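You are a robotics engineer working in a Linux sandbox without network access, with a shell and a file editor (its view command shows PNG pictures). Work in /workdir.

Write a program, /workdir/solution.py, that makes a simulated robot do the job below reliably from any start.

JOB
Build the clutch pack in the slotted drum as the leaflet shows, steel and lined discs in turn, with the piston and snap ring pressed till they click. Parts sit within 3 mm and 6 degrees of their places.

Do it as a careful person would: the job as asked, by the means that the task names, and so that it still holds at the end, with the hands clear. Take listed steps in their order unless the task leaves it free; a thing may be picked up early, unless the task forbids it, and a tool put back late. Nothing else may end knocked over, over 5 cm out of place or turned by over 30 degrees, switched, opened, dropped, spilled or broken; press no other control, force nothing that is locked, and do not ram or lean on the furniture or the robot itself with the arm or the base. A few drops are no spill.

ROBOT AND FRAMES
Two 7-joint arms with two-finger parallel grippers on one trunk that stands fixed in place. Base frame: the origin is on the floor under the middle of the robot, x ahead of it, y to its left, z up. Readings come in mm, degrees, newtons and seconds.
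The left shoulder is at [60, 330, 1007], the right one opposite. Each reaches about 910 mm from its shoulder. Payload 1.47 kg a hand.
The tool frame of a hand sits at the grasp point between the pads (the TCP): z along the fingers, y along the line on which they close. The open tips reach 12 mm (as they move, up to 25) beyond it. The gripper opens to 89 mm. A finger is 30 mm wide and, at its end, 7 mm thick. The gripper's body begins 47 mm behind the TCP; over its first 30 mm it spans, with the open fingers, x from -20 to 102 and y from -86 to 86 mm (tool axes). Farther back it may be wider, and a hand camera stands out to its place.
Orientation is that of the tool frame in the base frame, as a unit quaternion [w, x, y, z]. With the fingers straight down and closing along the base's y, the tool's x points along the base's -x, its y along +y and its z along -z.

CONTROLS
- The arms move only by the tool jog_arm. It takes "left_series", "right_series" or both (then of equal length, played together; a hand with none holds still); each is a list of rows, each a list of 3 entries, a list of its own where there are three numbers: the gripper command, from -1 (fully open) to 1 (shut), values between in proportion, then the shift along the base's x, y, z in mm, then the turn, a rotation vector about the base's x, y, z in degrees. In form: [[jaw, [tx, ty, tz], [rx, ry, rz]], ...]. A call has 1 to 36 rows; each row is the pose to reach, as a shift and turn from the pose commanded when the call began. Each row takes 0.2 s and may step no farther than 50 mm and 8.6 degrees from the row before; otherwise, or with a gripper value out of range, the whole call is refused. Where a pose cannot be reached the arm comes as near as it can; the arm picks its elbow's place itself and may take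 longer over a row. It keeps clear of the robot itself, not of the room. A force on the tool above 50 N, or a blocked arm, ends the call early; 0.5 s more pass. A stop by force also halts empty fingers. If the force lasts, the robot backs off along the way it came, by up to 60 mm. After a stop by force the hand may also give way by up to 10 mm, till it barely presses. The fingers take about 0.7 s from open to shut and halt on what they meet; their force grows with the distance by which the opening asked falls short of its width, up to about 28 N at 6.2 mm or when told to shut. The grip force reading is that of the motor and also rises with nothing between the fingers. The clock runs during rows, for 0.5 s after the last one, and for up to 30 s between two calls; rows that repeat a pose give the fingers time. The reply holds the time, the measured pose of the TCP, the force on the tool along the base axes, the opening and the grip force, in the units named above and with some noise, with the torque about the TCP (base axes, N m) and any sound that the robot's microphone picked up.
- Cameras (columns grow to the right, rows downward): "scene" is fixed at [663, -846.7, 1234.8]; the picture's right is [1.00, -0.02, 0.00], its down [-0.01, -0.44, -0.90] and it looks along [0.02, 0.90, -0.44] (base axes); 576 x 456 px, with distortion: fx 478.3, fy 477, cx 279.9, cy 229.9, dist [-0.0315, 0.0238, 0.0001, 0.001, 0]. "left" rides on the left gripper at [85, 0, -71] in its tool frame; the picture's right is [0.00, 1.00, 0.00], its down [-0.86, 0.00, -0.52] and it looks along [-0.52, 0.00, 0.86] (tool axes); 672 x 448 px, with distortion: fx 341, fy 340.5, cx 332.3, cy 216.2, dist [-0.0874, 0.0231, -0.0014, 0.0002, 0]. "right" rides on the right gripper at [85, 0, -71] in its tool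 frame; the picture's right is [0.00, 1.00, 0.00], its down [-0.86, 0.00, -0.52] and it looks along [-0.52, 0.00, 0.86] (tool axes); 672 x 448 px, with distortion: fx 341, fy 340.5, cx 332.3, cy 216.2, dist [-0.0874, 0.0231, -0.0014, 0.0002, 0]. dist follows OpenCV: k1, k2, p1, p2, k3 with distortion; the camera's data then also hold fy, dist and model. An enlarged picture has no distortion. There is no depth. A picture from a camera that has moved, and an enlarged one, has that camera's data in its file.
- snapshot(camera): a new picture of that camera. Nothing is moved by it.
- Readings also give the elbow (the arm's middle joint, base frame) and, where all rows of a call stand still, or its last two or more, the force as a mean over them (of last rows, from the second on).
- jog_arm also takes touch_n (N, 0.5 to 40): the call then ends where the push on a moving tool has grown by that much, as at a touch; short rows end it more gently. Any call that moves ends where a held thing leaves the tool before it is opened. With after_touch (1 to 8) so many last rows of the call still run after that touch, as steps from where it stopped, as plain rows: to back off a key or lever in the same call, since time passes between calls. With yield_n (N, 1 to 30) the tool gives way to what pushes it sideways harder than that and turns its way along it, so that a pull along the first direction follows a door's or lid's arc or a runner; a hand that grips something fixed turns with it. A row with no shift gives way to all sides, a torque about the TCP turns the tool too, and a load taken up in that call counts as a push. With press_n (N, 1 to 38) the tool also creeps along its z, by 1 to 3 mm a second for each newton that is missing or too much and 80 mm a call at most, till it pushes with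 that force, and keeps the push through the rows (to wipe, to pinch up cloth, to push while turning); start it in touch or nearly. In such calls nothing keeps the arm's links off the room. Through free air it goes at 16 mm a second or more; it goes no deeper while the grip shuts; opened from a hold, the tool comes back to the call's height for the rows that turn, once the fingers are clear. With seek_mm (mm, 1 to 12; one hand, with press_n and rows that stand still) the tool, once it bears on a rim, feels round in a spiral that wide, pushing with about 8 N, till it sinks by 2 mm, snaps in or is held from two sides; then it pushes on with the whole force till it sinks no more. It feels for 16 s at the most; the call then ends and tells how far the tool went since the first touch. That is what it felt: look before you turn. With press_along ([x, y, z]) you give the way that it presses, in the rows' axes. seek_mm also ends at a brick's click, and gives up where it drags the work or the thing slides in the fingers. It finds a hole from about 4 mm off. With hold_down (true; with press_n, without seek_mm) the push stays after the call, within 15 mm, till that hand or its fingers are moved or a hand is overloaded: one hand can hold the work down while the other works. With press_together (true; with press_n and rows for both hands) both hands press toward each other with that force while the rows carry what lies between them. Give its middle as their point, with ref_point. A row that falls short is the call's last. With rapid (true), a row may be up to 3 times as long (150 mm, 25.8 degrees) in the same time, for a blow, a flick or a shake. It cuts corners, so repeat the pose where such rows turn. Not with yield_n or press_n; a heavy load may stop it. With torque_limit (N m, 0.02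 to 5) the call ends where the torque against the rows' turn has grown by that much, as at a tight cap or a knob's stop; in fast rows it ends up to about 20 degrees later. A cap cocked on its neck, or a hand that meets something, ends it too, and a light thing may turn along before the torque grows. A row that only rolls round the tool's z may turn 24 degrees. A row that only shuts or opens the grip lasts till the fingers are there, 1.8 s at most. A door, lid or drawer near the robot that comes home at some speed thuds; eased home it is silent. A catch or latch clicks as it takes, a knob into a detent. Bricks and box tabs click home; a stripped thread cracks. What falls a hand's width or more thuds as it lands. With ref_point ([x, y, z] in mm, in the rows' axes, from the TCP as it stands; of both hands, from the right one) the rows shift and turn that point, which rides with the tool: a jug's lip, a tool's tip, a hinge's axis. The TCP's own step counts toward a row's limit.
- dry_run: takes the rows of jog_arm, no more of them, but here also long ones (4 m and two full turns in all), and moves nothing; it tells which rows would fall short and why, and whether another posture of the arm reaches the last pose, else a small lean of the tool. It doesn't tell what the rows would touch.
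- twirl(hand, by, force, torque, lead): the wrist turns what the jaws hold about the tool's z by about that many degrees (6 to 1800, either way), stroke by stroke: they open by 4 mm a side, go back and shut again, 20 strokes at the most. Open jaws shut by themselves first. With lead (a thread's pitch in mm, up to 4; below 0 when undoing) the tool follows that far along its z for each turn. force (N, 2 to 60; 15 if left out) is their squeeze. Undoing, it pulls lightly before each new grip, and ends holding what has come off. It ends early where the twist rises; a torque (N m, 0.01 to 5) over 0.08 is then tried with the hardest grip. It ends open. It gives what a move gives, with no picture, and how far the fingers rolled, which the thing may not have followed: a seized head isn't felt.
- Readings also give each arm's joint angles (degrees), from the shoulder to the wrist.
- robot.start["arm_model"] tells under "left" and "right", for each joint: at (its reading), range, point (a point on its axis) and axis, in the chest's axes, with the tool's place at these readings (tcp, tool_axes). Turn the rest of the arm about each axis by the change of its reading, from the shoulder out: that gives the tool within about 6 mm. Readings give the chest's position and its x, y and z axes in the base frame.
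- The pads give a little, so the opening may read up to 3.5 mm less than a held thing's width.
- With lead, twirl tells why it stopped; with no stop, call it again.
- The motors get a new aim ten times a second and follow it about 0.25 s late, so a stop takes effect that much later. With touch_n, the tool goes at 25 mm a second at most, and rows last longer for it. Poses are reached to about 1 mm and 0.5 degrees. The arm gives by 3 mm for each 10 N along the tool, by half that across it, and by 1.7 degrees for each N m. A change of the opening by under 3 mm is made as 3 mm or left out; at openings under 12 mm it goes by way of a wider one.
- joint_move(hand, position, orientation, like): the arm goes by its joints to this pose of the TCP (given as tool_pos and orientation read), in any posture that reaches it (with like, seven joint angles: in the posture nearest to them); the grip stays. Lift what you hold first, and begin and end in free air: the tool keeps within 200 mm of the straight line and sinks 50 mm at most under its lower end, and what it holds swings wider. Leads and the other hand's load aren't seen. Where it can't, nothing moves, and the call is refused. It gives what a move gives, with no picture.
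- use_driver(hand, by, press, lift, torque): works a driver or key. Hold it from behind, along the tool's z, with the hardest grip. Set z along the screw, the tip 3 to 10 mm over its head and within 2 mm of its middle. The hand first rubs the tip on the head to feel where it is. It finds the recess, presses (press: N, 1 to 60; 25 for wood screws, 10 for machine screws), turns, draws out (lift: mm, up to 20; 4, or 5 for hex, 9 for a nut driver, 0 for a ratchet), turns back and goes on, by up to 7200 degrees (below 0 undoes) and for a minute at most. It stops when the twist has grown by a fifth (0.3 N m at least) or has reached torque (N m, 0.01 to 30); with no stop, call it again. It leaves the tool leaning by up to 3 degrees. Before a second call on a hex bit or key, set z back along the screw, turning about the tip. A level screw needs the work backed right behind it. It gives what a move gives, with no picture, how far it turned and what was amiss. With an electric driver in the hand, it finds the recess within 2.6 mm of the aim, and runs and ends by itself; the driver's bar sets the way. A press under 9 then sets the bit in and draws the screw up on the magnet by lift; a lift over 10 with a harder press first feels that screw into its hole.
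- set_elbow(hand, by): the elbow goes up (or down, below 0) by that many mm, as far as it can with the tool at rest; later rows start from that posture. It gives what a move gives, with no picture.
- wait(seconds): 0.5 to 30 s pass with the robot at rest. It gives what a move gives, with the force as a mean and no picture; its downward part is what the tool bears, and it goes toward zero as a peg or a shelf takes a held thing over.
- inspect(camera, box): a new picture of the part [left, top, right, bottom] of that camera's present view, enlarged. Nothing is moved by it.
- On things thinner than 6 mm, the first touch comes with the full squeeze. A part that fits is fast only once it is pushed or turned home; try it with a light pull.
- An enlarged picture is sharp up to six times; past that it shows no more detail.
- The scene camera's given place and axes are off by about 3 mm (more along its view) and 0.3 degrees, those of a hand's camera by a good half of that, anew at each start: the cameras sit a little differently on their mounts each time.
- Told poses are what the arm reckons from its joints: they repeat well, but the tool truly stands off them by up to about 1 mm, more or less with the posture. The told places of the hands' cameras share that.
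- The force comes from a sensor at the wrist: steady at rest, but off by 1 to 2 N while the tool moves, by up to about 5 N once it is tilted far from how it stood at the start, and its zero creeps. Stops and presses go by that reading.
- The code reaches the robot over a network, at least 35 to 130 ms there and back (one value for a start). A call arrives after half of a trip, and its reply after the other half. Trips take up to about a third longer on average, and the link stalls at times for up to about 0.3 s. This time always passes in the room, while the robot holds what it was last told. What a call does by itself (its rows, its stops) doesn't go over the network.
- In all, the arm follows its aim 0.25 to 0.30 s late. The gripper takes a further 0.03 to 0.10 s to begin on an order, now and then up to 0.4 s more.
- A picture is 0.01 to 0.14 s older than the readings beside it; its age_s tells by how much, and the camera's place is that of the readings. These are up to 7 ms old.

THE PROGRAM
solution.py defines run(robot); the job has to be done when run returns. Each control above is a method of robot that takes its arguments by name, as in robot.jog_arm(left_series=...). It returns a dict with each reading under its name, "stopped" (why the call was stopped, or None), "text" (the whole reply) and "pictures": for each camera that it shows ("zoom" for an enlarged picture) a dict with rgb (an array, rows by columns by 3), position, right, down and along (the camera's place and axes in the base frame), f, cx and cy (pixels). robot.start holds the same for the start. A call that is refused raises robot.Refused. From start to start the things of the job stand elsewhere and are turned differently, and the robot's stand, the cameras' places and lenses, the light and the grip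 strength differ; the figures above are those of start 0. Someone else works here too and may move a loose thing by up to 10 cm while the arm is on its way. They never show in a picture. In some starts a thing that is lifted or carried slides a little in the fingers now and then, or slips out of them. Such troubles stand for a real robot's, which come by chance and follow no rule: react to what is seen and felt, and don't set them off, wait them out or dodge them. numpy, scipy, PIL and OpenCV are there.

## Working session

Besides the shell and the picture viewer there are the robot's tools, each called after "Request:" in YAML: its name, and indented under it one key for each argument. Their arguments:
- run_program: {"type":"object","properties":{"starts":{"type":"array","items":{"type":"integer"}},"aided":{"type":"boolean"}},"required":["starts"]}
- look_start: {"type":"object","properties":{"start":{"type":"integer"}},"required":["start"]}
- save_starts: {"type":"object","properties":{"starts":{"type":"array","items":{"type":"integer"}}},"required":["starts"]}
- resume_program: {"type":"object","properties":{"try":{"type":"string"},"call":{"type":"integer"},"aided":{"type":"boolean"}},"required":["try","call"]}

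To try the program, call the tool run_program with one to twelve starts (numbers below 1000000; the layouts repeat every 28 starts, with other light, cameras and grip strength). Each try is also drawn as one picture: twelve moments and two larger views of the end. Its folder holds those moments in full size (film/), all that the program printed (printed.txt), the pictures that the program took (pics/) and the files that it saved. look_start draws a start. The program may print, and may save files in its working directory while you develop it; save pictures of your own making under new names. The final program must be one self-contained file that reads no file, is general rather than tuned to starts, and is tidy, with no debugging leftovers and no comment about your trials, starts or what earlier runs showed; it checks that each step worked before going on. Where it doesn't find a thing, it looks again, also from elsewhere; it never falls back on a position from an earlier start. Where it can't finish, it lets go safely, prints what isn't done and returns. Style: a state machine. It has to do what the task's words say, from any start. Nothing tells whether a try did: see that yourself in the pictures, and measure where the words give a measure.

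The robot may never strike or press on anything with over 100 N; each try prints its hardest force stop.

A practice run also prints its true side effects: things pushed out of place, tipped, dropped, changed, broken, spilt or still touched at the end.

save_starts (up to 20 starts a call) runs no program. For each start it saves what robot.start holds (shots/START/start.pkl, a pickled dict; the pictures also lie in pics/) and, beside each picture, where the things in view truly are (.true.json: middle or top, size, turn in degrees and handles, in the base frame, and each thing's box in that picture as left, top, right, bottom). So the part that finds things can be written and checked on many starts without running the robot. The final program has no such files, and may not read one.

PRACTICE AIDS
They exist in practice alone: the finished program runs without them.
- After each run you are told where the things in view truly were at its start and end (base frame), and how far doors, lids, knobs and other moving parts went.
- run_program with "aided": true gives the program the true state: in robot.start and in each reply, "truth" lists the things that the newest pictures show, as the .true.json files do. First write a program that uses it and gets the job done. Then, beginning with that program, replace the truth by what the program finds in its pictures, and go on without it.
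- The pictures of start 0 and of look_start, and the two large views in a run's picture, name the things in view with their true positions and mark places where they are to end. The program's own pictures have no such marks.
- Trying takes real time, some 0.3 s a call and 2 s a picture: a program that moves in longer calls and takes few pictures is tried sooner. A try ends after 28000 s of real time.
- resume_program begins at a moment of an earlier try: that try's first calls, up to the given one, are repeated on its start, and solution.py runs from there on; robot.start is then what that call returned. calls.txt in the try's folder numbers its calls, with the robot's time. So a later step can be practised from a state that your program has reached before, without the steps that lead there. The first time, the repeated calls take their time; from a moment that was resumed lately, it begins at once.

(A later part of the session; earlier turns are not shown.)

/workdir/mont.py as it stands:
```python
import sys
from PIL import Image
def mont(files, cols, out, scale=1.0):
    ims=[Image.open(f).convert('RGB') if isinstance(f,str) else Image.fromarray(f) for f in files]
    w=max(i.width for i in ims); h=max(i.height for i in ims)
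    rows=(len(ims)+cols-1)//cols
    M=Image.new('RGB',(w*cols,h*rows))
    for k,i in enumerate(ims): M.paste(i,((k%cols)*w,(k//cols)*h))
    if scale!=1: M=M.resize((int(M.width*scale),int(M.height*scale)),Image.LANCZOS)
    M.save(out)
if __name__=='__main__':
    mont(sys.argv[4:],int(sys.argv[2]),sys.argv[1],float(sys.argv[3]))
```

```bash
cd /workdir && ls && ls dev src runs && cat src/10_geometry.py src/20_parts.py
```

```text
dev
mont.py
pics
runs
shots
solution.py
src
start0
tmp
dev:
e1.py
e2.py
e3.py
e4.py
e5.py
meas.py
mk.sh
off.py
rect.py
t1.py
xlib.py

runs:
002_start0
003_start0
004_start0
005_start0
006_start0
007_start0
008_start0
009_start1
009_start2
009_start5
009_start8
010_start1
010_start10
010_start11
010_start12
010_start13
010_start2
010_start3
010_start4
010_start5
010_start6
010_start7
010_start9

src:
10_geometry.py
20_parts.py
30_vision.py
"""Builds the clutch pack in the slotted drum, in the leaflet's order.

Lengths are in mm, angles in degrees, forces in N. Parts are found by fitting their outlines
to the hand cameras' pictures. Discs and the snap ring are carried on fingers spread inside
their bore, the other parts are pinched. The hands lean outwards to reach the drum.
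"""
from dataclasses import dataclass, field

import cv2
import numpy as np
from scipy.spatial.transform import Rotation

# ---------------------------------------------------------------------------------------------
# Geometry
# ---------------------------------------------------------------------------------------------
UP = np.array([0.0, 0.0, 1.0])


def sin(angle):
    return np.sin(np.radians(angle))


def cos(angle):
    return np.cos(np.radians(angle))


def wrap(angle, period=360.0):
    return (angle + period / 2) % period - period / 2


def unit(v):
    return v / np.maximum(np.linalg.norm(v, axis=-1, keepdims=True), 1e-9)


def heading(v):
    return np.degrees(np.arctan2(v[..., 1], v[..., 0]))


def turn(vector):
    return Rotation.from_rotvec(vector, degrees=True).as_matrix()


def turn_between(first, second):
    return Rotation.from_matrix(second @ first.T).as_rotvec(degrees=True)


def spin(angle):
    c, s = cos(angle), sin(angle)
    return np.array([[c, -s, 0.0], [s, c, 0.0], [0.0, 0.0, 1.0]])


def tool_axes(direction, lean, roll=0.0):
    """Fingers down, their tips leaning towards direction, with the camera on that side."""
    c, s = cos(lean), sin(lean)
    axes = spin(direction) @ np.array([[c, 0.0, s], [0.0, -1.0, 0.0], [s, 0.0, -c]])
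    return axes @ turn([roll, 0.0, 0.0]) if roll else axes


class Pose:
    """A place c with axes R."""

    def __init__(self, c, R=None):
        self.c = np.array(c, float)
        self.R = np.eye(3) if R is None else R

    def __matmul__(self, other):
        return Pose(self.world(other.c), self.R @ other.R)

    def world(self, points):
        return self.c + np.asarray(points) @ self.R.T

    def local(self, points):
        return (np.asarray(points) - self.c) @ self.R

    def inverse(self):
        return Pose(-self.c @ self.R, self.R.T)

    def shifted(self, by):
        return Pose(self.c + by, self.R)

    def raised(self, height):
        return self.shifted(UP * height)

    def spun(self, angle):
        return Pose(self.c, self.R @ spin(angle))

    def level(self):
        return Pose(self.c, spin(self.yaw))

    @property
    def tilt(self):
        return float(np.degrees(np.arccos(np.clip(self.R[2, 2], -1, 1))))

    @property
    def yaw(self):
        R = self.R
        return float(np.degrees(np.arctan2(R[1, 0] - R[0, 1], R[0, 0] + R[1, 1])))


def apart(a, b):
    """Level distance of two points."""
    return float(np.linalg.norm((np.asarray(a) - b)[:2]))


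def angle_between(a, b):
    return float(np.degrees(np.arccos(np.clip(unit(a) @ unit(b), -1, 1))))


# ---------------------------------------------------------------------------------------------
# The parts. Each has its origin in the middle of its top face and x along a lug, tooth or gap.
# An outline has a row for each edge point: place (3), tangent (3), height of the wall under the
# edge, and whether the point tells the part's yaw. The material lies left of the tangent.
# ---------------------------------------------------------------------------------------------
def arc(radius, z=0.0, wall=0.0, start=0.0, end=360.0, bore=False, telling=False):
    count = max(2, int(abs(end - start) / 360 * np.clip(3.5 * radius, 36, 120)))
    a = start + (np.arange(count) + 0.5) * (end - start) / count
    way, one = (-1.0 if bore else 1.0), np.ones(count)
    return np.column_stack([radius * cos(a), radius * sin(a), z * one, -way * sin(a),
                            way * cos(a), 0 * one, wall * one, telling * one])


def chain(corners, wall=0.0, step=1.6):
    rows = []
    for a, b in zip(np.array(corners, float), np.array(corners[1:], float)):
        count = max(1, int(np.linalg.norm(b - a) / step))
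        for share in (np.arange(count) + 0.75) / (count + 0.5):
            rows.append([*(a + share * (b - a)), *unit(b - a), wall, 1.0])
    return np.array(rows)


def around(count, *pieces):
    rows, copies = np.vstack(pieces), []
    for k in range(count):
        R = spin(360 * k / count)
        copies.append(np.column_stack([rows[:, :3] @ R.T, rows[:, 3:6] @ R.T, rows[:, 6:]]))
    return np.vstack(copies)


def lugged_outline(thickness):
    lug = [(43.7, -7.5, 0), (49.1, -7.5, 0), (49.1, 7.5, 0), (43.7, 7.5, 0)]
    return np.vstack([arc(31.5, 0, thickness, bore=True),
                      around(6, arc(44.3, 0, thickness, 11, 49), chain(lug, thickness))])


def lined_outline():
    tooth = [(30.0, 3.7, -0.4), (26.5, 2.35, -0.4), (26.5, -2.35, -0.4), (30.0, -3.7, -0.4)]
    groove = [chain([(33.5, y, 0), (42.5, y, 0)], step=3) for y in (-0.75, 0.75)]
    return np.vstack([arc(43.4, 0, 2.4), arc(32.2, bore=True),
                      around(12, chain(tooth, step=2), *groove)])


def snap_outline():
    ends = [chain([(r * cos(a), r * sin(a), 0) for r in radii], step=0.8)
            for a, radii in ((12, (37.9, 44.4)), (-12, (44.4, 37.9)))]
    return np.vstack([arc(44.4, 0, 2, 14, 346), arc(37.9, 0, 2, 14, 346, bore=True), *ends])


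def race_outline():
    roller = [chain([(12.0, y, 0), (15.2, y, 0)]) for y in (-0.8, 0.8)]
    return np.vstack([arc(17.0, 0, 3.5), arc(15.5), arc(10.8), arc(9.3, 0, 3.5, bore=True),
                      around(12, *roller)])


def hub_outline():
    spline = [(25.4, -2.9, -13), (29.3, -1.7, -14.5), (29.3, 1.7, -14.5), (25.4, 2.9, -13)]
    return np.vstack([arc(9.3, bore=True), arc(11.2), arc(17.3), arc(18.5, -1.2),
                      around(12, chain(spline, step=1.2), arc(25.5, -13, 0, 8, 22))])


def drum_outline():
    rims = [arc(r, z, 0, 13, 47) for r, z in ((50, 0), (47.3, 0), (45, -2.5))]
    ends = [chain([(46.4, y, 0), (49, y, 0)], step=1) for y in (-9.7, 9.7)]
    sides = [chain([(x, y, -4), (x, y, -32)], step=4) for x in (44.2, 49.3) for y in (-8.2, 8.2)]
    floors = [arc(r, -34, 0, -8, 8, telling=True) for r in (45, 50)]
    return np.vstack([arc(3.9, -2), arc(7.2, -2), arc(9, -4),
                      around(6, *rims, *ends, *sides, *floors)])


@dataclass(eq=False)
class Kind:
    name: str
    outline: np.ndarray
    solids: list            # rings of material: inner radius, outer radius, bottom, top
    circles: tuple          # radii to look for from afar
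    face: tuple             # radii between which the top face has its colour
    colour: str
    period: float = 0.0     # symmetry about its axis; 0 when round
    phase: float = 0.0      # yaw that it takes in the drum
    rest: float = 14.0      # usual height of its top face over the bench
    bore: float = 0.0       # radius in which the fingers spread
    boss: tuple = ()        # or what they pinch: radius, bottom, top
    radius: float = field(init=False)
    height: float = field(init=False)

    def __post_init__(self):
        self.radius = max(solid[1] for solid in self.solids)
        self.height = -min(solid[2] for solid in self.solids)


PISTON = Kind("piston", np.vstack([arc(44.4, 0, 18), arc(37.6, bore=True), arc(15.9, -3),
                                   arc(12.2, -3, bore=True)]),
              [(37.6, 44.4, -18, 0), (12.2, 44.4, -18, -12), (12.2, 15.9, -18, -3)],
              (44.4, 37.6, 14.0), (39, 43), "grey", rest=30, boss=(15.9, -12, -3))
SPRING = Kind("spring pack", np.vstack([arc(29.6, 0, 9), arc(17.6, 0, 9, bore=True)]),
              [(17.6, 29.6, -9, 0)], (29.6, 17.6), (20, 27), "black", rest=21, boss=(29.6, -9, 0))
RACE = Kind("thrust race", race_outline(), [(9.3, 17, -4, 0)], (16.3, 10.2), (12, 15), "amber",
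            period=30, phase=15, rest=16, boss=(17, -4, 0))
STEEL = Kind("steel disc", lugged_outline(2.4), [(31.5, 47, -2.4, 0)], (44.3, 31.5), (34, 42),
             "grey", period=60, bore=31.5)
LINED = Kind("lined disc", lined_outline(), [(26.5, 43.4, -2.4, 0)], (43.4, 32.2), (34, 42),
             "red", period=30, bore=26.5)
BACKING = Kind("backing disc", lugged_outline(4), [(31.5, 47, -4, 0)], (44.3, 31.5), (34, 42),
               "black", period=60, rest=16, bore=31.5)
HUB = Kind("hub", hub_outline(), [(9.3, 18.5, -13, 0), (9.3, 29.5, -33, -13)], (10.2, 17.8),
           (9.9, 10.7), "yellow", period=30, phase=15, rest=42, boss=(18.5, -13, 0))
SNAP = Kind("snap ring", snap_outline(), [(37.9, 44.4, -2, 0)], (44.4, 37.9), (40, 42.5), "yellow",
            period=360, bore=37.9)
DRUM = Kind("drum", drum_outline(), [(45, 50, -72, 0), (0, 9, -72, -2), (0, 50, -72, -49)],
            (50, 46.5, 7.2, 3.9), (48, 49.5), "dark", period=60, rest=77)
LOOSE_KINDS = (PISTON, SPRING, RACE, STEEL, LINED, BACKING, HUB, SNAP)
LEAFLET_ORDER = (PISTON, SPRING, RACE) + (STEEL, LINED) * 4 + (BACKING, HUB, SNAP)


@dataclass(eq=False)
class Thing:
    kind: Kind
    pose: Pose
    score: float = 0.0

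    def distance(self, points):
        """Signed distance of points from its material."""
        p = self.pose.local(points)
        r, z = np.hypot(p[..., 0], p[..., 1]), p[..., 2]
        nearest = np.inf
        for r0, r1, z0, z1 in self.kind.solids:
            across = np.maximum(r0 - r, r - r1) if r0 else r - r1
            along = np.maximum(z0 - z, z - z1)
            outside = np.hypot(np.maximum(across, 0), np.maximum(along, 0))
            nearest = np.minimum(nearest, outside + np.minimum(np.maximum(across, along), 0))
        return nearest

    def hides(self, points, eye, margin=0.0):
        """Which points it hides from an eye."""
        p, e = self.pose.local(points), self.pose.local(eye)
        slope = (e - p)[:, :2] / np.maximum(e[2] - p[:, 2:], 1e-3)
        hidden = np.zeros(len(p), bool)
        for r0, r1, z0, z1 in self.kind.solids:
            low, high = np.maximum(z0 - p[:, 2], 1.0), z1 - p[:, 2]
            radii = [np.linalg.norm(p[:, :2] + slope * (low + k * (high - low))[:, None], axis=1)
                     for k in (0, 0.25, 0.5, 0.75, 1)]
            hidden |= ((high > 1.0) & (np.max(radii, 0) > r0 - margin)
                       & (np.min(radii, 0) < r1 + margin))
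        return hidden


# ---------------------------------------------------------------------------------------------
# The hand, in tool axes
# ---------------------------------------------------------------------------------------------
FULL_OPEN = 89.0
PAD_HALF, PAD_THICK = 15.0, 7.0
SHOULDER_TO_WRIST, WRIST_TO_TCP, WRIST_OFFSET = 648.9, 247.0, 76.0


def tip_reach(opening):
    """How far the finger tips lie beyond the TCP; the fingers swing on 55 mm links."""
    return np.sqrt(55.0 ** 2 - (opening / 2 - 9.0) ** 2) - 30.04


def finger_blocks(opening):
    """Corners of the convex pieces of both fingers: pad, backing, knuckle and outer link."""
    def block(half, profile):
        return np.array([(x, opening / 2 + y, tip_reach(opening) - back)
                         for x in (-half, half) for y, back in profile])

    blocks = [block(PAD_HALF, [(0, 0), (PAD_THICK, 0), (PAD_THICK, 38), (0, 38)]),
              block(7.5, [(7, 9), (13.5, 9), (13.5, 38), (7, 38)]),
              block(15, [(3, 37), (14, 37), (17, 43), (14, 72), (0, 72)]),
              block(7.5, [(14, 38), (48, 62), (50, 72), (14, 52)])]
    return blocks + [b * [1, -1, 1] for b in blocks]
```

```bash
cd /workdir && cat src/30_vision.py dev/off.py dev/t1.py
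```

```text
# ---------------------------------------------------------------------------------------------
# Vision
# ---------------------------------------------------------------------------------------------
class View:
    """An enlarged (undistorted) picture with its camera, and the fingers that stand in it."""

    def __init__(self, picture, tool=None, opening=FULL_OPEN, offset=np.zeros(3)):
        self.rgb = np.asarray(picture["rgb"])
        self.f, self.middle = picture["f"], np.array([picture["cx"], picture["cy"]])
        self.axes = np.array([picture[key] for key in ("right", "down", "along")], float)
        self.eye = np.array(picture["position"], float) + (0 if tool is None else tool.R @ offset)
        self.tone = cv2.GaussianBlur(np.log(self.rgb.astype(np.float32) + 14), (0, 0), 0.8)
        self.tool = tool
        self.free = np.zeros(self.rgb.shape[:2], np.uint8)
        self.free[3:-3, 3:-3] = 1
        for block in finger_blocks(opening) if tool is not None else ():
            grown = block + 1.2 * np.sign(block - block.mean(0))
            hull = cv2.convexHull(np.round(self.pixels(tool.world(grown))).astype(np.int32))
            cv2.fillConvexPoly(self.free, hull, 0)

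    def pixels(self, points):
        p = (points - self.eye) @ self.axes.T
        return self.middle + self.f * p[..., :2] / np.maximum(p[..., 2:], 1.0)

    def scale(self, point):
        """Pixels to the millimetre at a point."""
        return self.f / max((point - self.eye) @ self.axes[2], 1.0)

    def onto_level(self, pixels, z):
        rays = np.column_stack([(pixels - self.middle) / self.f, np.ones(len(pixels))]) @ self.axes
        return self.eye + rays * (z - self.eye[2]) / np.minimum(rays[:, 2:], -0.05)

    def sample(self, pixels, picture=None):
        pixels = pixels.astype(np.float32)
        picture = self.tone if picture is None else picture
        return cv2.remap(picture, pixels[..., 0], pixels[..., 1], cv2.INTER_LINEAR)

    def shows(self, points):
        return self.sample(self.pixels(points)[None], self.free)[0] > 0

    def edges_across(self, points, tangents, reach):
        """Edges met on lines across an outline, within reach (mm) of its points.

        Gives the edges' offsets (mm) and strengths (0 to 1), and for each point the direction in
        space whose motion changes the offset.
        """
        scale = self.scale(points.mean(0))
        pixels = self.pixels(points)
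        along = unit(self.pixels(points + 0.1 * tangents) - pixels)
        across = np.column_stack([along[:, 1], -along[:, 0]])
        steps = np.arange(-np.ceil(reach * scale) - 2, np.ceil(reach * scale) + 3)
        line = pixels[:, None] + across[:, None] * steps[:, None]
        side = along[:, None] * np.clip(0.45 * scale, 0.8, 2.0)
        tone = (self.sample(line - side) + self.sample(line) + self.sample(line + side)) / 3
        slope = np.linalg.norm(tone[:, 2:] - tone[:, :-2], axis=2)
        before, here, after = slope[:, :-2], slope[:, 1:-1], slope[:, 2:]
        peak = (here >= before) & (here > after)
        fine = 0.5 * (after - before) / np.maximum(2 * here - before - after, 1e-6)
        offsets = (steps[2:-2] + np.clip(fine, -0.5, 0.5)) / scale
        strengths = peak * here ** 2 / (here ** 2 + 0.11 ** 2)
        p = (points - self.eye) @ self.axes.T
        sway = np.column_stack([across, -(across * p[:, :2]).sum(1) / p[:, 2]])
        return offsets, strengths, (sway * self.f / p[:, 2:] / scale) @ self.axes


def visible_edges(kind, pose, view, screens=()):
    """Points and tangents of the outline that a view should show, and which of them tell yaw."""
    rows = kind.outline
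    eye = pose.local(view.eye)
    outward = np.column_stack([rows[:, 4], -rows[:, 3], np.zeros(len(rows))])
    facing = (outward * unit(eye - rows[:, :3])).sum(1)
    feet = rows[rows[:, 6] * facing * view.scale(pose.c) > 2.0].copy()
    feet[:, 2] -= feet[:, 6]
    rows = np.vstack([rows, feet])
    points, tangents = pose.world(rows[:, :3]), rows[:, 3:6] @ pose.R.T
    seen = view.shows(points) & ~Thing(kind, pose).hides(points, view.eye, -0.8)
    seen &= np.abs((tangents * unit(view.eye - points)).sum(1)) < 0.97
    for screen in screens:
        seen &= ~screen.hides(points, view.eye, 0.8)
    return points[seen], tangents[seen], rows[seen, 7] > 0


def settle(offsets, strengths, jacobian, widths, stiffness):
    """The step that lays an outline on the edges near it, narrowing what counts as near."""
    step = np.zeros(jacobian.shape[1])
    for width in widths:
        pull = strengths * np.exp(-0.5 * ((offsets - (jacobian @ step)[:, None]) / width) ** 2)
        total = pull.sum(1)
        aim = (pull * offsets).sum(1) / (total + 1e-9)
        weighted = jacobian * (total / (total + 0.25))[:, None]
        step = np.linalg.solve(weighted.T @ jacobian + np.diag(stiffness), weighted.T @ aim)
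    return step


def agreement(kind, pose, views, screens=(), telling_only=False):
    """Share of the outline that lies on edges, and how many of its points are in view."""
    hits = [np.zeros(0)]
    for view in views:
        points, tangents, telling = visible_edges(kind, pose, view, screens)
        if telling_only:
            points, tangents = points[telling], tangents[telling]
        if len(points):
            width = max(0.3, 0.8 / view.scale(pose.c))
            offsets, strengths, _ = view.edges_across(points, tangents, 2 * width)
            hits.append((strengths * np.exp(-0.5 * (offsets / width) ** 2)).max(1))
    hits = np.concatenate(hits)
    return float(hits.sum() / (len(hits) + 10)), len(hits)


def fit(kind, pose, views, widths, screens=(), free="xyztw", round_only=False):
    """Moves a pose till its outline lies on the pictures' edges.

    free names what may change: x, y, z, t(ilt) and w (yaw). With round_only the edges that tell
    the yaw are left out.
    """
    stiffness = np.array([0.05 if key in free else 1e9 for key in "xyzttw"])
    if round_only or not kind.period:
        stiffness[5] = 1e9
    for width in widths:
        reach = 2.5 * width + 0.3
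        found = []
        for view in views:
            points, tangents, telling = visible_edges(kind, pose, view, screens)
            if round_only:
                points, tangents = points[~telling], tangents[~telling]
            if len(points) > 10:
                offsets, strengths, sway = view.edges_across(points, tangents, reach)
                best = np.argsort(-strengths * np.exp(-0.1 * (offsets / width) ** 2), 1)[:, :4]
                turning = np.cross(points - pose.c, sway) @ pose.R / kind.radius
                found.append((np.take_along_axis(offsets, best, 1)[:, :3],
                              np.take_along_axis(strengths, best, 1)[:, :3],
                              np.hstack([sway, turning])))
        if not found:
            break
        offsets, strengths, jacobian = (np.vstack(column) for column in zip(*found))
        step = settle(offsets, strengths, jacobian, width * np.linspace(1, 0.7, 4),
                      stiffness + 0.3 * width ** 2)
        pose = Pose(pose.c + step[:3], pose.R @ turn(np.degrees(step[3:] / kind.radius)))
    return pose


def best_yaw(kind, pose, views, screens=()):
    """The pose turned about its own axis to where lugs, teeth or gap show."""
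    if not kind.period:
        return pose
    if kind is SNAP:
        angles = np.arange(0, 360, 2.0)
        ring = pose.world(41.2 * np.column_stack([cos(angles), sin(angles), 0 * angles]))
        votes = np.zeros(len(angles))
        for view in views:
            seen = view.shows(ring) & ~np.any([s.hides(ring, view.eye, 1) for s in screens], 0)
            tone = view.sample(view.pixels(ring)[None])[0]
            yellow = tone[:, :2].mean(1) - tone[:, 2]
            if seen.sum() > 30:
                votes += seen * np.clip(np.median(yellow[seen]) - yellow - 0.2, -0.2, 0.3)
        gap = sum(np.roll(votes, k) for k in range(-5, 6))
        return pose.spun(angles[np.argmax(gap)])
    angles = np.arange(0, kind.period, 2.0) - kind.period / 2
    scores = [agreement(kind, pose.spun(a), views, screens, True)[0] for a in angles]
    return pose.spun(angles[np.argmax(scores)])


COARSE, FINE = (2.5, 1.6, 1.0, 0.6), (0.8, 0.5, 0.3, 0.2)


def refine(kind, pose, views, screens=(), free="xyztw"):
    """A close fit from a pose that is good to about a millimetre and a few degrees."""
    pose = fit(kind, pose, views, (1.2,) + FINE, screens, free)
    return Thing(kind, pose, agreement(kind, pose, views, screens)[0])


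def locate(kind, pose, views, screens=(), tilts=(13.0,)):
    """A close fit from a rough place, whatever the tilt and yaw."""
    free = "xyzw" if kind is DRUM else "xyztw"
    starts = [pose]
    for tilt in tilts if "t" in free else ():
        starts += [Pose(pose.c, turn([tilt * cos(a), tilt * sin(a), 0]) @ pose.level().R)
                   for a in range(0, 360, 60)]
    fits = [fit(kind, start, views, COARSE, screens, free, True) for start in starts]
    fits.sort(key=lambda p: -round_agreement(kind, p, views, screens))
    best = None
    for k, rough in enumerate(fits[:3]):
        if any(angle_between(rough.R[:, 2], other.R[:, 2]) < 2 for other in fits[:k]):
            continue
        thing = refine(kind, best_yaw(kind, rough, views, screens), views, screens, free)
        if best is None or thing.score > best.score:
            best = thing
    return best


def round_agreement(kind, pose, views, screens):
    share, count = agreement(kind, pose, views, screens)
    if not kind.period:
        return share
    telling, told = agreement(kind, pose, views, screens, True)
    return (share * (count + 10) - telling * (told + 10)) / (count - told + 10)


import sys,glob,pickle,time,os; sys.path.insert(0,'/workdir')
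from mont import mont
for _f in sorted(glob.glob('/workdir/src/*.py')): exec(compile(open(_f).read(),_f,'exec'))
np.set_printoptions(precision=2,suppress=True,linewidth=170)
def _pose(st,h):
    q=st[h+'_orientation']; return Pose(st[h+'_tool_pos'],Rotation.from_quat([q[1],q[2],q[3],q[0]]).as_matrix())
def load_view(f,off=None):
    d=pickle.load(open(f,'rb')); st=d['state']; pic=d['pic']
    h=min(('left','right'),key=lambda h:np.linalg.norm(np.array(st[h+'_tool_pos'])-pic['position']))
    v=View(pic,_pose(st,h),st[h+'_grip_width'],np.zeros(3) if off is None else off[h]); v.hand=h; v.pic=pic; v.w=st[h+'_grip_width']; return v
NAMES={'apply piston':PISTON,'return spring pack':SPRING,'needle thrust race':RACE,'lugged steel disc':STEEL,'lined disc':LINED,'thick backing disc':BACKING,'splined hub':HUB,'snap ring':SNAP,'slotted drum':DRUM}
def draw(view,things,screens=(),gain=1.4,mask=True):
    im=np.clip(255*(view.rgb/255.)**(1/gain),0,255).astype(np.uint8).copy()
    if mask:
        e=cv2.morphologyEx(view.free,cv2.MORPH_GRADIENT,np.ones((2,2),np.uint8))>0; im[e]=(255,0,255)
    for t in things:
        p,_,tell=visible_edges(t.kind,t.pose,view,screens)
        for (u,v),k in zip(view.pixels(p),tell): cv2.circle(im,(int(u*8),int(v*8)),7,(0,255,255) if k else (0,255,0),-1,cv2.LINE_AA,3)
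        u,v=view.pixels(t.pose.c); cv2.putText(im,f'{t.kind.name[:5]} {t.score:.2f}',(int(u)-30,int(v)),0,.45,(255,60,60),1)
    return im
RUNS=sorted(glob.glob('/workdir/runs/010_start*'))+['/workdir/runs/009_start8']
exec(open('/workdir/dev/off.py').read())
res={}
for r in RUNS:
    T=pickle.load(open(r+'/truth.pkl','rb'))
    dy=[t for t in T if 'race' in t['name']][0]['centre'][1]+42; dy=round(dy/50)*50
    for f in sorted(glob.glob(r+'/*_a.pkl')):
        n=os.path.basename(f)[:-6]
        if not os.path.exists(f[:-5]+'b.pkl') or 'leaf' in n: continue
        vs=[load_view(f),load_view(f[:-5]+'b.pkl')]
        if 'drum' in n: t={'name':'slotted drum','centre':[745,dy,791],'size':[0,0,72],'tilt':0,'yaw':-90}
        else:
            c=vs[0].onto_level(np.array([[336,224.]]),770)[0]
            t=min([t for t in T if n[:-1] in t['name']],key=lambda t:apart(t['centre'],c))
        k=NAMES[t['name']]; t0=time.time()
        th=locate(k,Pose(np.array(t['centre'])+[0,0,t['size'][2]/2]),vs)
        mid=th.pose.world([0,0,-k.height/2])
        res.setdefault(k.name,[]).append((r,n,th.pose.c,th.pose.R))
        print(r[-7:],n.ljust(9),vs[0].hand[0],mid-t['centre'],f"tilt {th.pose.tilt:.1f}/{t['tilt']} yaw {wrap(th.pose.yaw-t['yaw'],k.period or 1):.1f} sc {th.score:.2f} {time.time()-t0:.1f}s")
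pickle.dump(res,open('/workdir/tmp/fits.pkl','wb'))
```

```bash
cd /workdir && cat dev/xlib.py dev/e5.py; cat dev/rect.py; cat mont.py
```

```text
import pickle
import builtins
_log=open('log.txt','w',buffering=1)
def print(*a): builtins.print(*a,file=_log)
import numpy as np, cv2
from scipy.spatial.transform import Rotation as Rot
DOWN=np.diag([-1.,1,-1])
def quat2R(q): return Rot.from_quat([q[1],q[2],q[3],q[0]]).as_matrix()
def Rx(a): return Rot.from_euler('x',a,degrees=True).as_matrix()
def Ry(a): return Rot.from_euler('y',a,degrees=True).as_matrix()
def Rz(a): return Rot.from_euler('z',a,degrees=True).as_matrix()
def tool(az,lean,roll=0): return Rz(az)@Ry(-lean)@DOWN@Rz(roll)
def jaw(w): return float(np.clip(1-2*w/89.,-1,1))
class X:
    def __init__(s,robot):
        s.r=robot; s.last=robot.start; s.w={h:robot.start[h+'_grip_width'] for h in('left','right')}; s.n=0
    def pose(s,h): return np.array(s.last[h+'_tool_pos']),quat2R(s.last[h+'_orientation'])
    def upd(s,r,h=None,tag=''):
        if 'left_tool_pos' in r: s.last=r
        if h:
            extra={k:v for k,v in r.items() if not k.startswith(('left_','right_','chest')) and k not in('text','pictures','truth','time') and v is not None and 'joints allow' not in k and 'stopped in' not in k}; extra={k:str(v)[:75] for k,v in extra.items()}
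            print(tag,h,'t',r['time'],r[h+'_tool_pos'],'F',r[h+'_force'],'M',r[h+'_moment'],'w',r[h+'_grip_width'],'g',r[h+'_finger_force'],extra)
        return r
    def go(s,h,p=None,R=None,w=None,step=40,astep=8,hold=0,tag='',**kw):
        p0,R0=s.pose(h)
        p=p0 if p is None else np.array(p,float); R=R0 if R is None else R
        if w is not None: s.w[h]=w
        rv=Rot.from_matrix(R@R0.T).as_rotvec(degrees=True); d=p-p0
        n=int(max(1,np.ceil(np.linalg.norm(d)/step),np.ceil(np.linalg.norm(rv)/astep)))
        n=min(n,36-hold)
        rows=[[jaw(s.w[h]),(d*(i+1)/n).tolist(),(rv*(i+1)/n).tolist()] for i in range(n)]
        rows+=[rows[-1]]*hold
        return s.upd(s.r.jog_arm(**{h+'_series':rows},**kw),h,tag)
    def rel(s,h,d,w=None,rv=(0,0,0),n=1,hold=0,tag='',**kw):
        if w is not None: s.w[h]=w
        d=np.array(d,float);rv=np.array(rv,float)
        rows=[[jaw(s.w[h]),(d*(i+1)/n).tolist(),(rv*(i+1)/n).tolist()] for i in range(n)]
        rows+=[rows[-1]]*hold
        return s.upd(s.r.jog_arm(**{h+'_series':rows},**kw),h,tag)
    def grip(s,h,w,tag='grip'): return s.rel(h,(0,0,0),w,hold=4,tag=tag)
    def snap(s,c,name=None):
        r=s.r.snapshot(camera=c); pic=r['pictures'][c]; s.save(pic,r,name); return pic
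    def save(s,pic,r,name):
        if name:
            pickle.dump({'pic':pic,'state':{k:v for k,v in s.last.items() if k not in('pictures',)},'truth':r.get('truth')},open(name+'.pkl','wb'))
            cv2.imwrite(name+'.png',pic['rgb'][...,::-1])
    def cam(s,c):
        if c=='scene': return s.r.start['pictures']['scene']
        p,R=s.pose(c); st=s.r.start['pictures'].get(c) or s.r.snapshot(camera=c)['pictures'][c]
        p0,R0=np.array(s.r.start[c+'_tool_pos']),quat2R(s.r.start[c+'_orientation']); D=R@R0.T
        o=dict(st); o['position']=p+D@(st['position']-p0)
        for k in('right','down','along'): o[k]=D@st[k]
        return o
    def zoom(s,c,P,rad,name=None):
        k=s.cam(c); v=np.array(P)-k['position']; z=v@k['along']
        x,y=v@k['right']/z,v@k['down']/z; r2=x*x+y*y; g=1+k['dist'][0]*r2+k['dist'][1]*r2*r2
        u,w=k['f']*x*g+k['cx'],k['fy']*y*g+k['cy']; e=k['f']*rad/z
        H,W=k['rgb'].shape[:2]
        box=[max(0,u-e),max(0,w-e),min(W,u+e),min(H,w+e)]
        r=s.r.inspect(camera=c,box=[int(round(b)) for b in box]); pic=r['pictures']['zoom']; s.save(pic,r,name); return pic
SH={'left':np.array([60,330,1007.]),'right':np.array([60,-330,1007.])}
CAMP=np.array([85,0,-71.]); CAMA=np.array([-.517,0,.856])
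def azim(h,p): d=np.array(p)-SH[h]; return np.degrees(np.arctan2(d[1],d[0]))
def view(h,P,dist,lean,daz=0,roll=180):
    R=tool(azim(h,P)+daz,lean,roll)
    a=np.array([-.35,0,.937])
    return np.array(P)-R@(CAMP+dist*a),R
def turn_out(x,h):
    p,R=x.pose(h)
    sg=1 if x.last[h+'_joint angles'][6]<0 else -1
    for i in range(2):
        p,R=x.pose(h)
        x.go(h,p,R@Rz(SG*sg*80))
        print(x.last[h+'_joint angles'])
SG=1
def turn_out(x,h):
    m=x.r.start['arm_model'][h]
    sg=np.sign(np.dot(m['axis'][6],m['tool_axes'][2]))
    tot=-x.last[h+'_joint angles'][6]*sg
    for i in range(2):
        p,R=x.pose(h)
        x.go(h,p,R@Rz(tot/2))
    print(x.last[h+'_joint angles'])
def ext(w): return 12+np.sqrt(55**2-(w/2-9)**2)-42.04
def tip_pose(P,R,w): return np.array(P,float)-R[:,2]*ext(w)
def truth(r,name,near=None):
    L=[t for t in r.get('truth',[]) if name in t['name']]
    if near is not None and L: L=[min(L,key=lambda t:np.linalg.norm(np.array(t['centre'])-near))]
    return [(t['centre'],t['yaw'],t['tilt'],t['foot_top_z']) for t in L]
import time
def Rq(R):
    q=Rot.from_matrix(R).as_quat(); return [q[3],q[0],q[1],q[2]]
def run(robot):
    t0=time.time()
    x=X(robot); T={}
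    def note(r):
        for t in r.get('truth') or []: T[(t['name'],tuple(t['centre']))]=t
    note(robot.start)
    pickle.dump(robot.start,open('start.pkl','wb'))
    for h,sg in(('left',1),('right',-1)):
        R=tool(0,25,180); cam=np.array([670,sg*510,1170.])
        r=robot.joint_move(hand=h,position=(cam-R@CAMP).tolist(),orientation=Rq(R),like=[0,0,0,100,0,70,0]); x.upd(r,h); print(r[h+'_joint angles'])
    for h,sg in(('left',1),('right',-1)):
        for i,y in enumerate((510,290,70)):
            R=tool(0,25,180); cam=np.array([670,sg*y,1170.])
            x.go(h,cam-R@CAMP,R,hold=1)
            r=robot.inspect(camera=h,box=[126,0,546,280]); x.save(r['pictures']['zoom'],r,f'sv_{h}{i}'); note(r)
            if i==1:
                r=robot.inspect(camera=h,box=[140,220,530,448]); x.save(r['pictures']['zoom'],r,f'fing_{h}')
        x.go(h,[450,sg*400,1050],tool(0,15,180))
    drum=[t for t in T.values() if 'drum' in t['name']]
    dy=drum[0]['centre'][1] if drum else [t for t in T.values() if 'race' in t['name']][0]['centre'][1]+42
    pickle.dump(list(T.values()),open('truth.pkl','wb'))
    print(len(T),dy)
    for h,sg in(('left',1),('right',-1)):
        seen={}
        items=[t for t in T.values() if (t['centre'][1]-dy)*sg>0 and 'drum' not in t['name'] and 'leaf' not in t['name']]
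        items.sort(key=lambda t:-t['tilt'])
        for k,t in enumerate(items):
            kind=t['name'].split()[-2 if 'disc' in t['name'] or 'pack' in t['name'] or 'ring' in t['name'] else -1]
            seen[kind]=seen.get(kind,0)+1
            if seen[kind]>2: continue
            P=np.array(t['centre'])+[0,0,t['size'][2]/2]; rad=t['size'][0]/2+14
            x.go(h,*view(h,P,230,22),w=89,hold=1); x.zoom(h,P,rad,f'{kind}{seen[kind]}_a')
            R=tool(azim(h,P),15 if P[0]<800 else 30,180)
            x.go(h,tip_pose(P+[0,0,50],R,40),R,w=40,hold=1); x.zoom(h,P,rad,f'{kind}{seen[kind]}_b')
        P=np.array([745,dy,822.])
        lean=max(22,12+(np.linalg.norm((P-SH[h])[:2])-760)*0.24)
        x.go(h,*view(h,P,200,lean+5),w=89,hold=1); x.zoom(h,P,66,f'drum{h}_a')
        R=tool(azim(h,P),lean-5,180)
        x.go(h,tip_pose(P+[0,0,30],R,40),R,w=40,hold=1); x.zoom(h,P,66,f'drum{h}_b')
        x.go(h,[450,sg*400,1050],tool(0,15,180))
    if abs(dy-50)<5:
        h='left'; R=tool(-8,65,0); R=tool(-8,40,180)
        x.go(h,[640,100,1050],tool(-20,75,180)); x.snap(h,'leaf')
        L=[t for t in T.values() if 'leaf' in t['name']]
        print(L)
        x.zoom(h,[930,-130,810],90,'leafz')
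    print(time.time()-t0)
import pickle,numpy as np,cv2
def load(f): return pickle.load(open(f,'rb'))
def proj(pic,P):
    v=np.asarray(P,float)-pic['position']; z=v@pic['along']; x=v@pic['right']/z; y=v@pic['down']/z
    if 'dist' in pic:
        k1,k2,p1,p2,k3=pic['dist']; r2=x*x+y*y; g=1+k1*r2+k2*r2*r2+k3*r2**3
        x,y=x*g+2*p1*x*y+p2*(r2+2*x*x), y*g+p1*(r2+2*y*y)+2*p2*x*y
    return np.stack([pic['f']*x+pic['cx'],pic.get('fy',pic['f'])*y+pic['cy']],-1)
def ray(pic,u,v):
    d=pic['along']+pic['right']*(u-pic['cx'])/pic['f']+pic['down']*(v-pic['cy'])/pic.get('fy',pic['f']); return d/np.linalg.norm(d)
def hit(pic,u,v,z):
    d=ray(pic,u,v); return pic['position']+d*(z-pic['position'][2])/d[2]
def rect(pic,c,half,s=6,grid=10,gain=1):
    n=int(2*half*s); a=(np.arange(n)-n/2+.5)/s
    X,Y=np.meshgrid(a,-a); P=np.stack([c[0]+X,c[1]+Y,np.full_like(X,c[2])],-1)
    uv=proj(pic,P).astype(np.float32); im=cv2.remap(pic['rgb'],uv[...,0],uv[...,1],cv2.INTER_CUBIC)
    im=np.clip(255*(im/255.)**(1/gain),0,255).astype(np.uint8)
    if grid:
        for k in np.arange(-(half//grid)*grid,half+1,grid):
            i=int(n/2+k*s)
            if 0<=i<n: im[i,::3]=(0,255,255) if k else (255,0,0); im[::3,i]=(0,255,255) if k else (255,0,0)
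    return im
import sys
from PIL import Image
def mont(files, cols, out, scale=1.0):
    ims=[Image.open(f).convert('RGB') if isinstance(f,str) else Image.fromarray(f) for f in files]
    w=max(i.width for i in ims); h=max(i.height for i in ims)
    rows=(len(ims)+cols-1)//cols
    M=Image.new('RGB',(w*cols,h*rows))
    for k,i in enumerate(ims): M.paste(i,((k%cols)*w,(k//cols)*h))
    if scale!=1: M=M.resize((int(M.width*scale),int(M.height*scale)),Image.LANCZOS)
    M.save(out)
if __name__=='__main__':
    mont(sys.argv[4:],int(sys.argv[2]),sys.argv[1],float(sys.argv[3]))
```

View /workdir/start0/pics/000_scene.png

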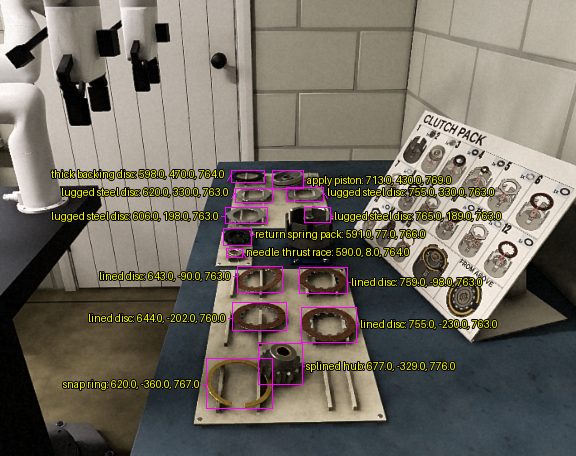

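```bash
cd /workdir && python3 mont.py tmp/fing.png 2 1 runs/010_start1/fing_left.png runs/010_start2/fing_right.png runs/010_start5/fing_left.png runs/010_start9/fing_right.png; ls runs/010_start1; ls runs/006_start0 | head -50
```

```text
backing1_a.pkl
backing1_a.png
backing1_b.pkl
backing1_b.png
calls.txt
drumleft_a.pkl
drumleft_a.png
drumleft_b.pkl
drumleft_b.png
drumright_a.pkl
drumright_a.png
drumright_b.pkl
drumright_b.png
film
film.png
fing_left.pkl
fing_left.png
fing_right.pkl
fing_right.png
hub1_a.pkl
hub1_a.png
hub1_b.pkl
hub1_b.png
leaf.pkl
leaf.png
leafz.pkl
leafz.png
lined1_a.pkl
lined1_a.png
lined1_b.pkl
lined1_b.png
lined2_a.pkl
lined2_a.png
lined2_b.pkl
lined2_b.png
log.txt
pics
piston1_a.pkl
piston1_a.png
piston1_b.pkl
piston1_b.png
printed.txt
race1_a.pkl
race1_a.png
race1_b.pkl
race1_b.png
snap1_a.pkl
snap1_a.png
snap1_b.pkl
snap1_b.png
solution.py
spring1_a.pkl
spring1_a.png
spring1_b.pkl
spring1_b.png
start.pkl
steel1_a.pkl
steel1_a.png
steel1_b.pkl
steel1_b.png
steel2_a.pkl
steel2_a.png
steel2_b.pkl
steel2_b.png
sv_left0.pkl
sv_left0.png
sv_left1.pkl
sv_left1.png
sv_left2.pkl
sv_left2.png
sv_right0.pkl
sv_right0.png
sv_right1.pkl
sv_right1.png
sv_right2.pkl
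sv_right2.png
truth.pkl
back0.pkl
back0.png
back1.pkl
back1.png
calls.txt
drum0.pkl
drum0.png
drum1.pkl
drum1.png
film
film.png
hub0.pkl
hub0.png
hub1.pkl
hub1.png
ldrum.pkl
ldrum.png
lined0.pkl
lined0.png
lined1.pkl
lined1.png
pics
piston0.pkl
piston0.png
piston1.pkl
piston1.png
printed.txt
race0.pkl
race0.png
race1.pkl
race1.png
rover.pkl
rover.png
snap0.pkl
snap0.png
snap1.pkl
snap1.png
solution.py
spring0.pkl
spring0.png
spring1.pkl
spring1.png
steel0.pkl
steel0.png
steel1.pkl
steel1.png
```

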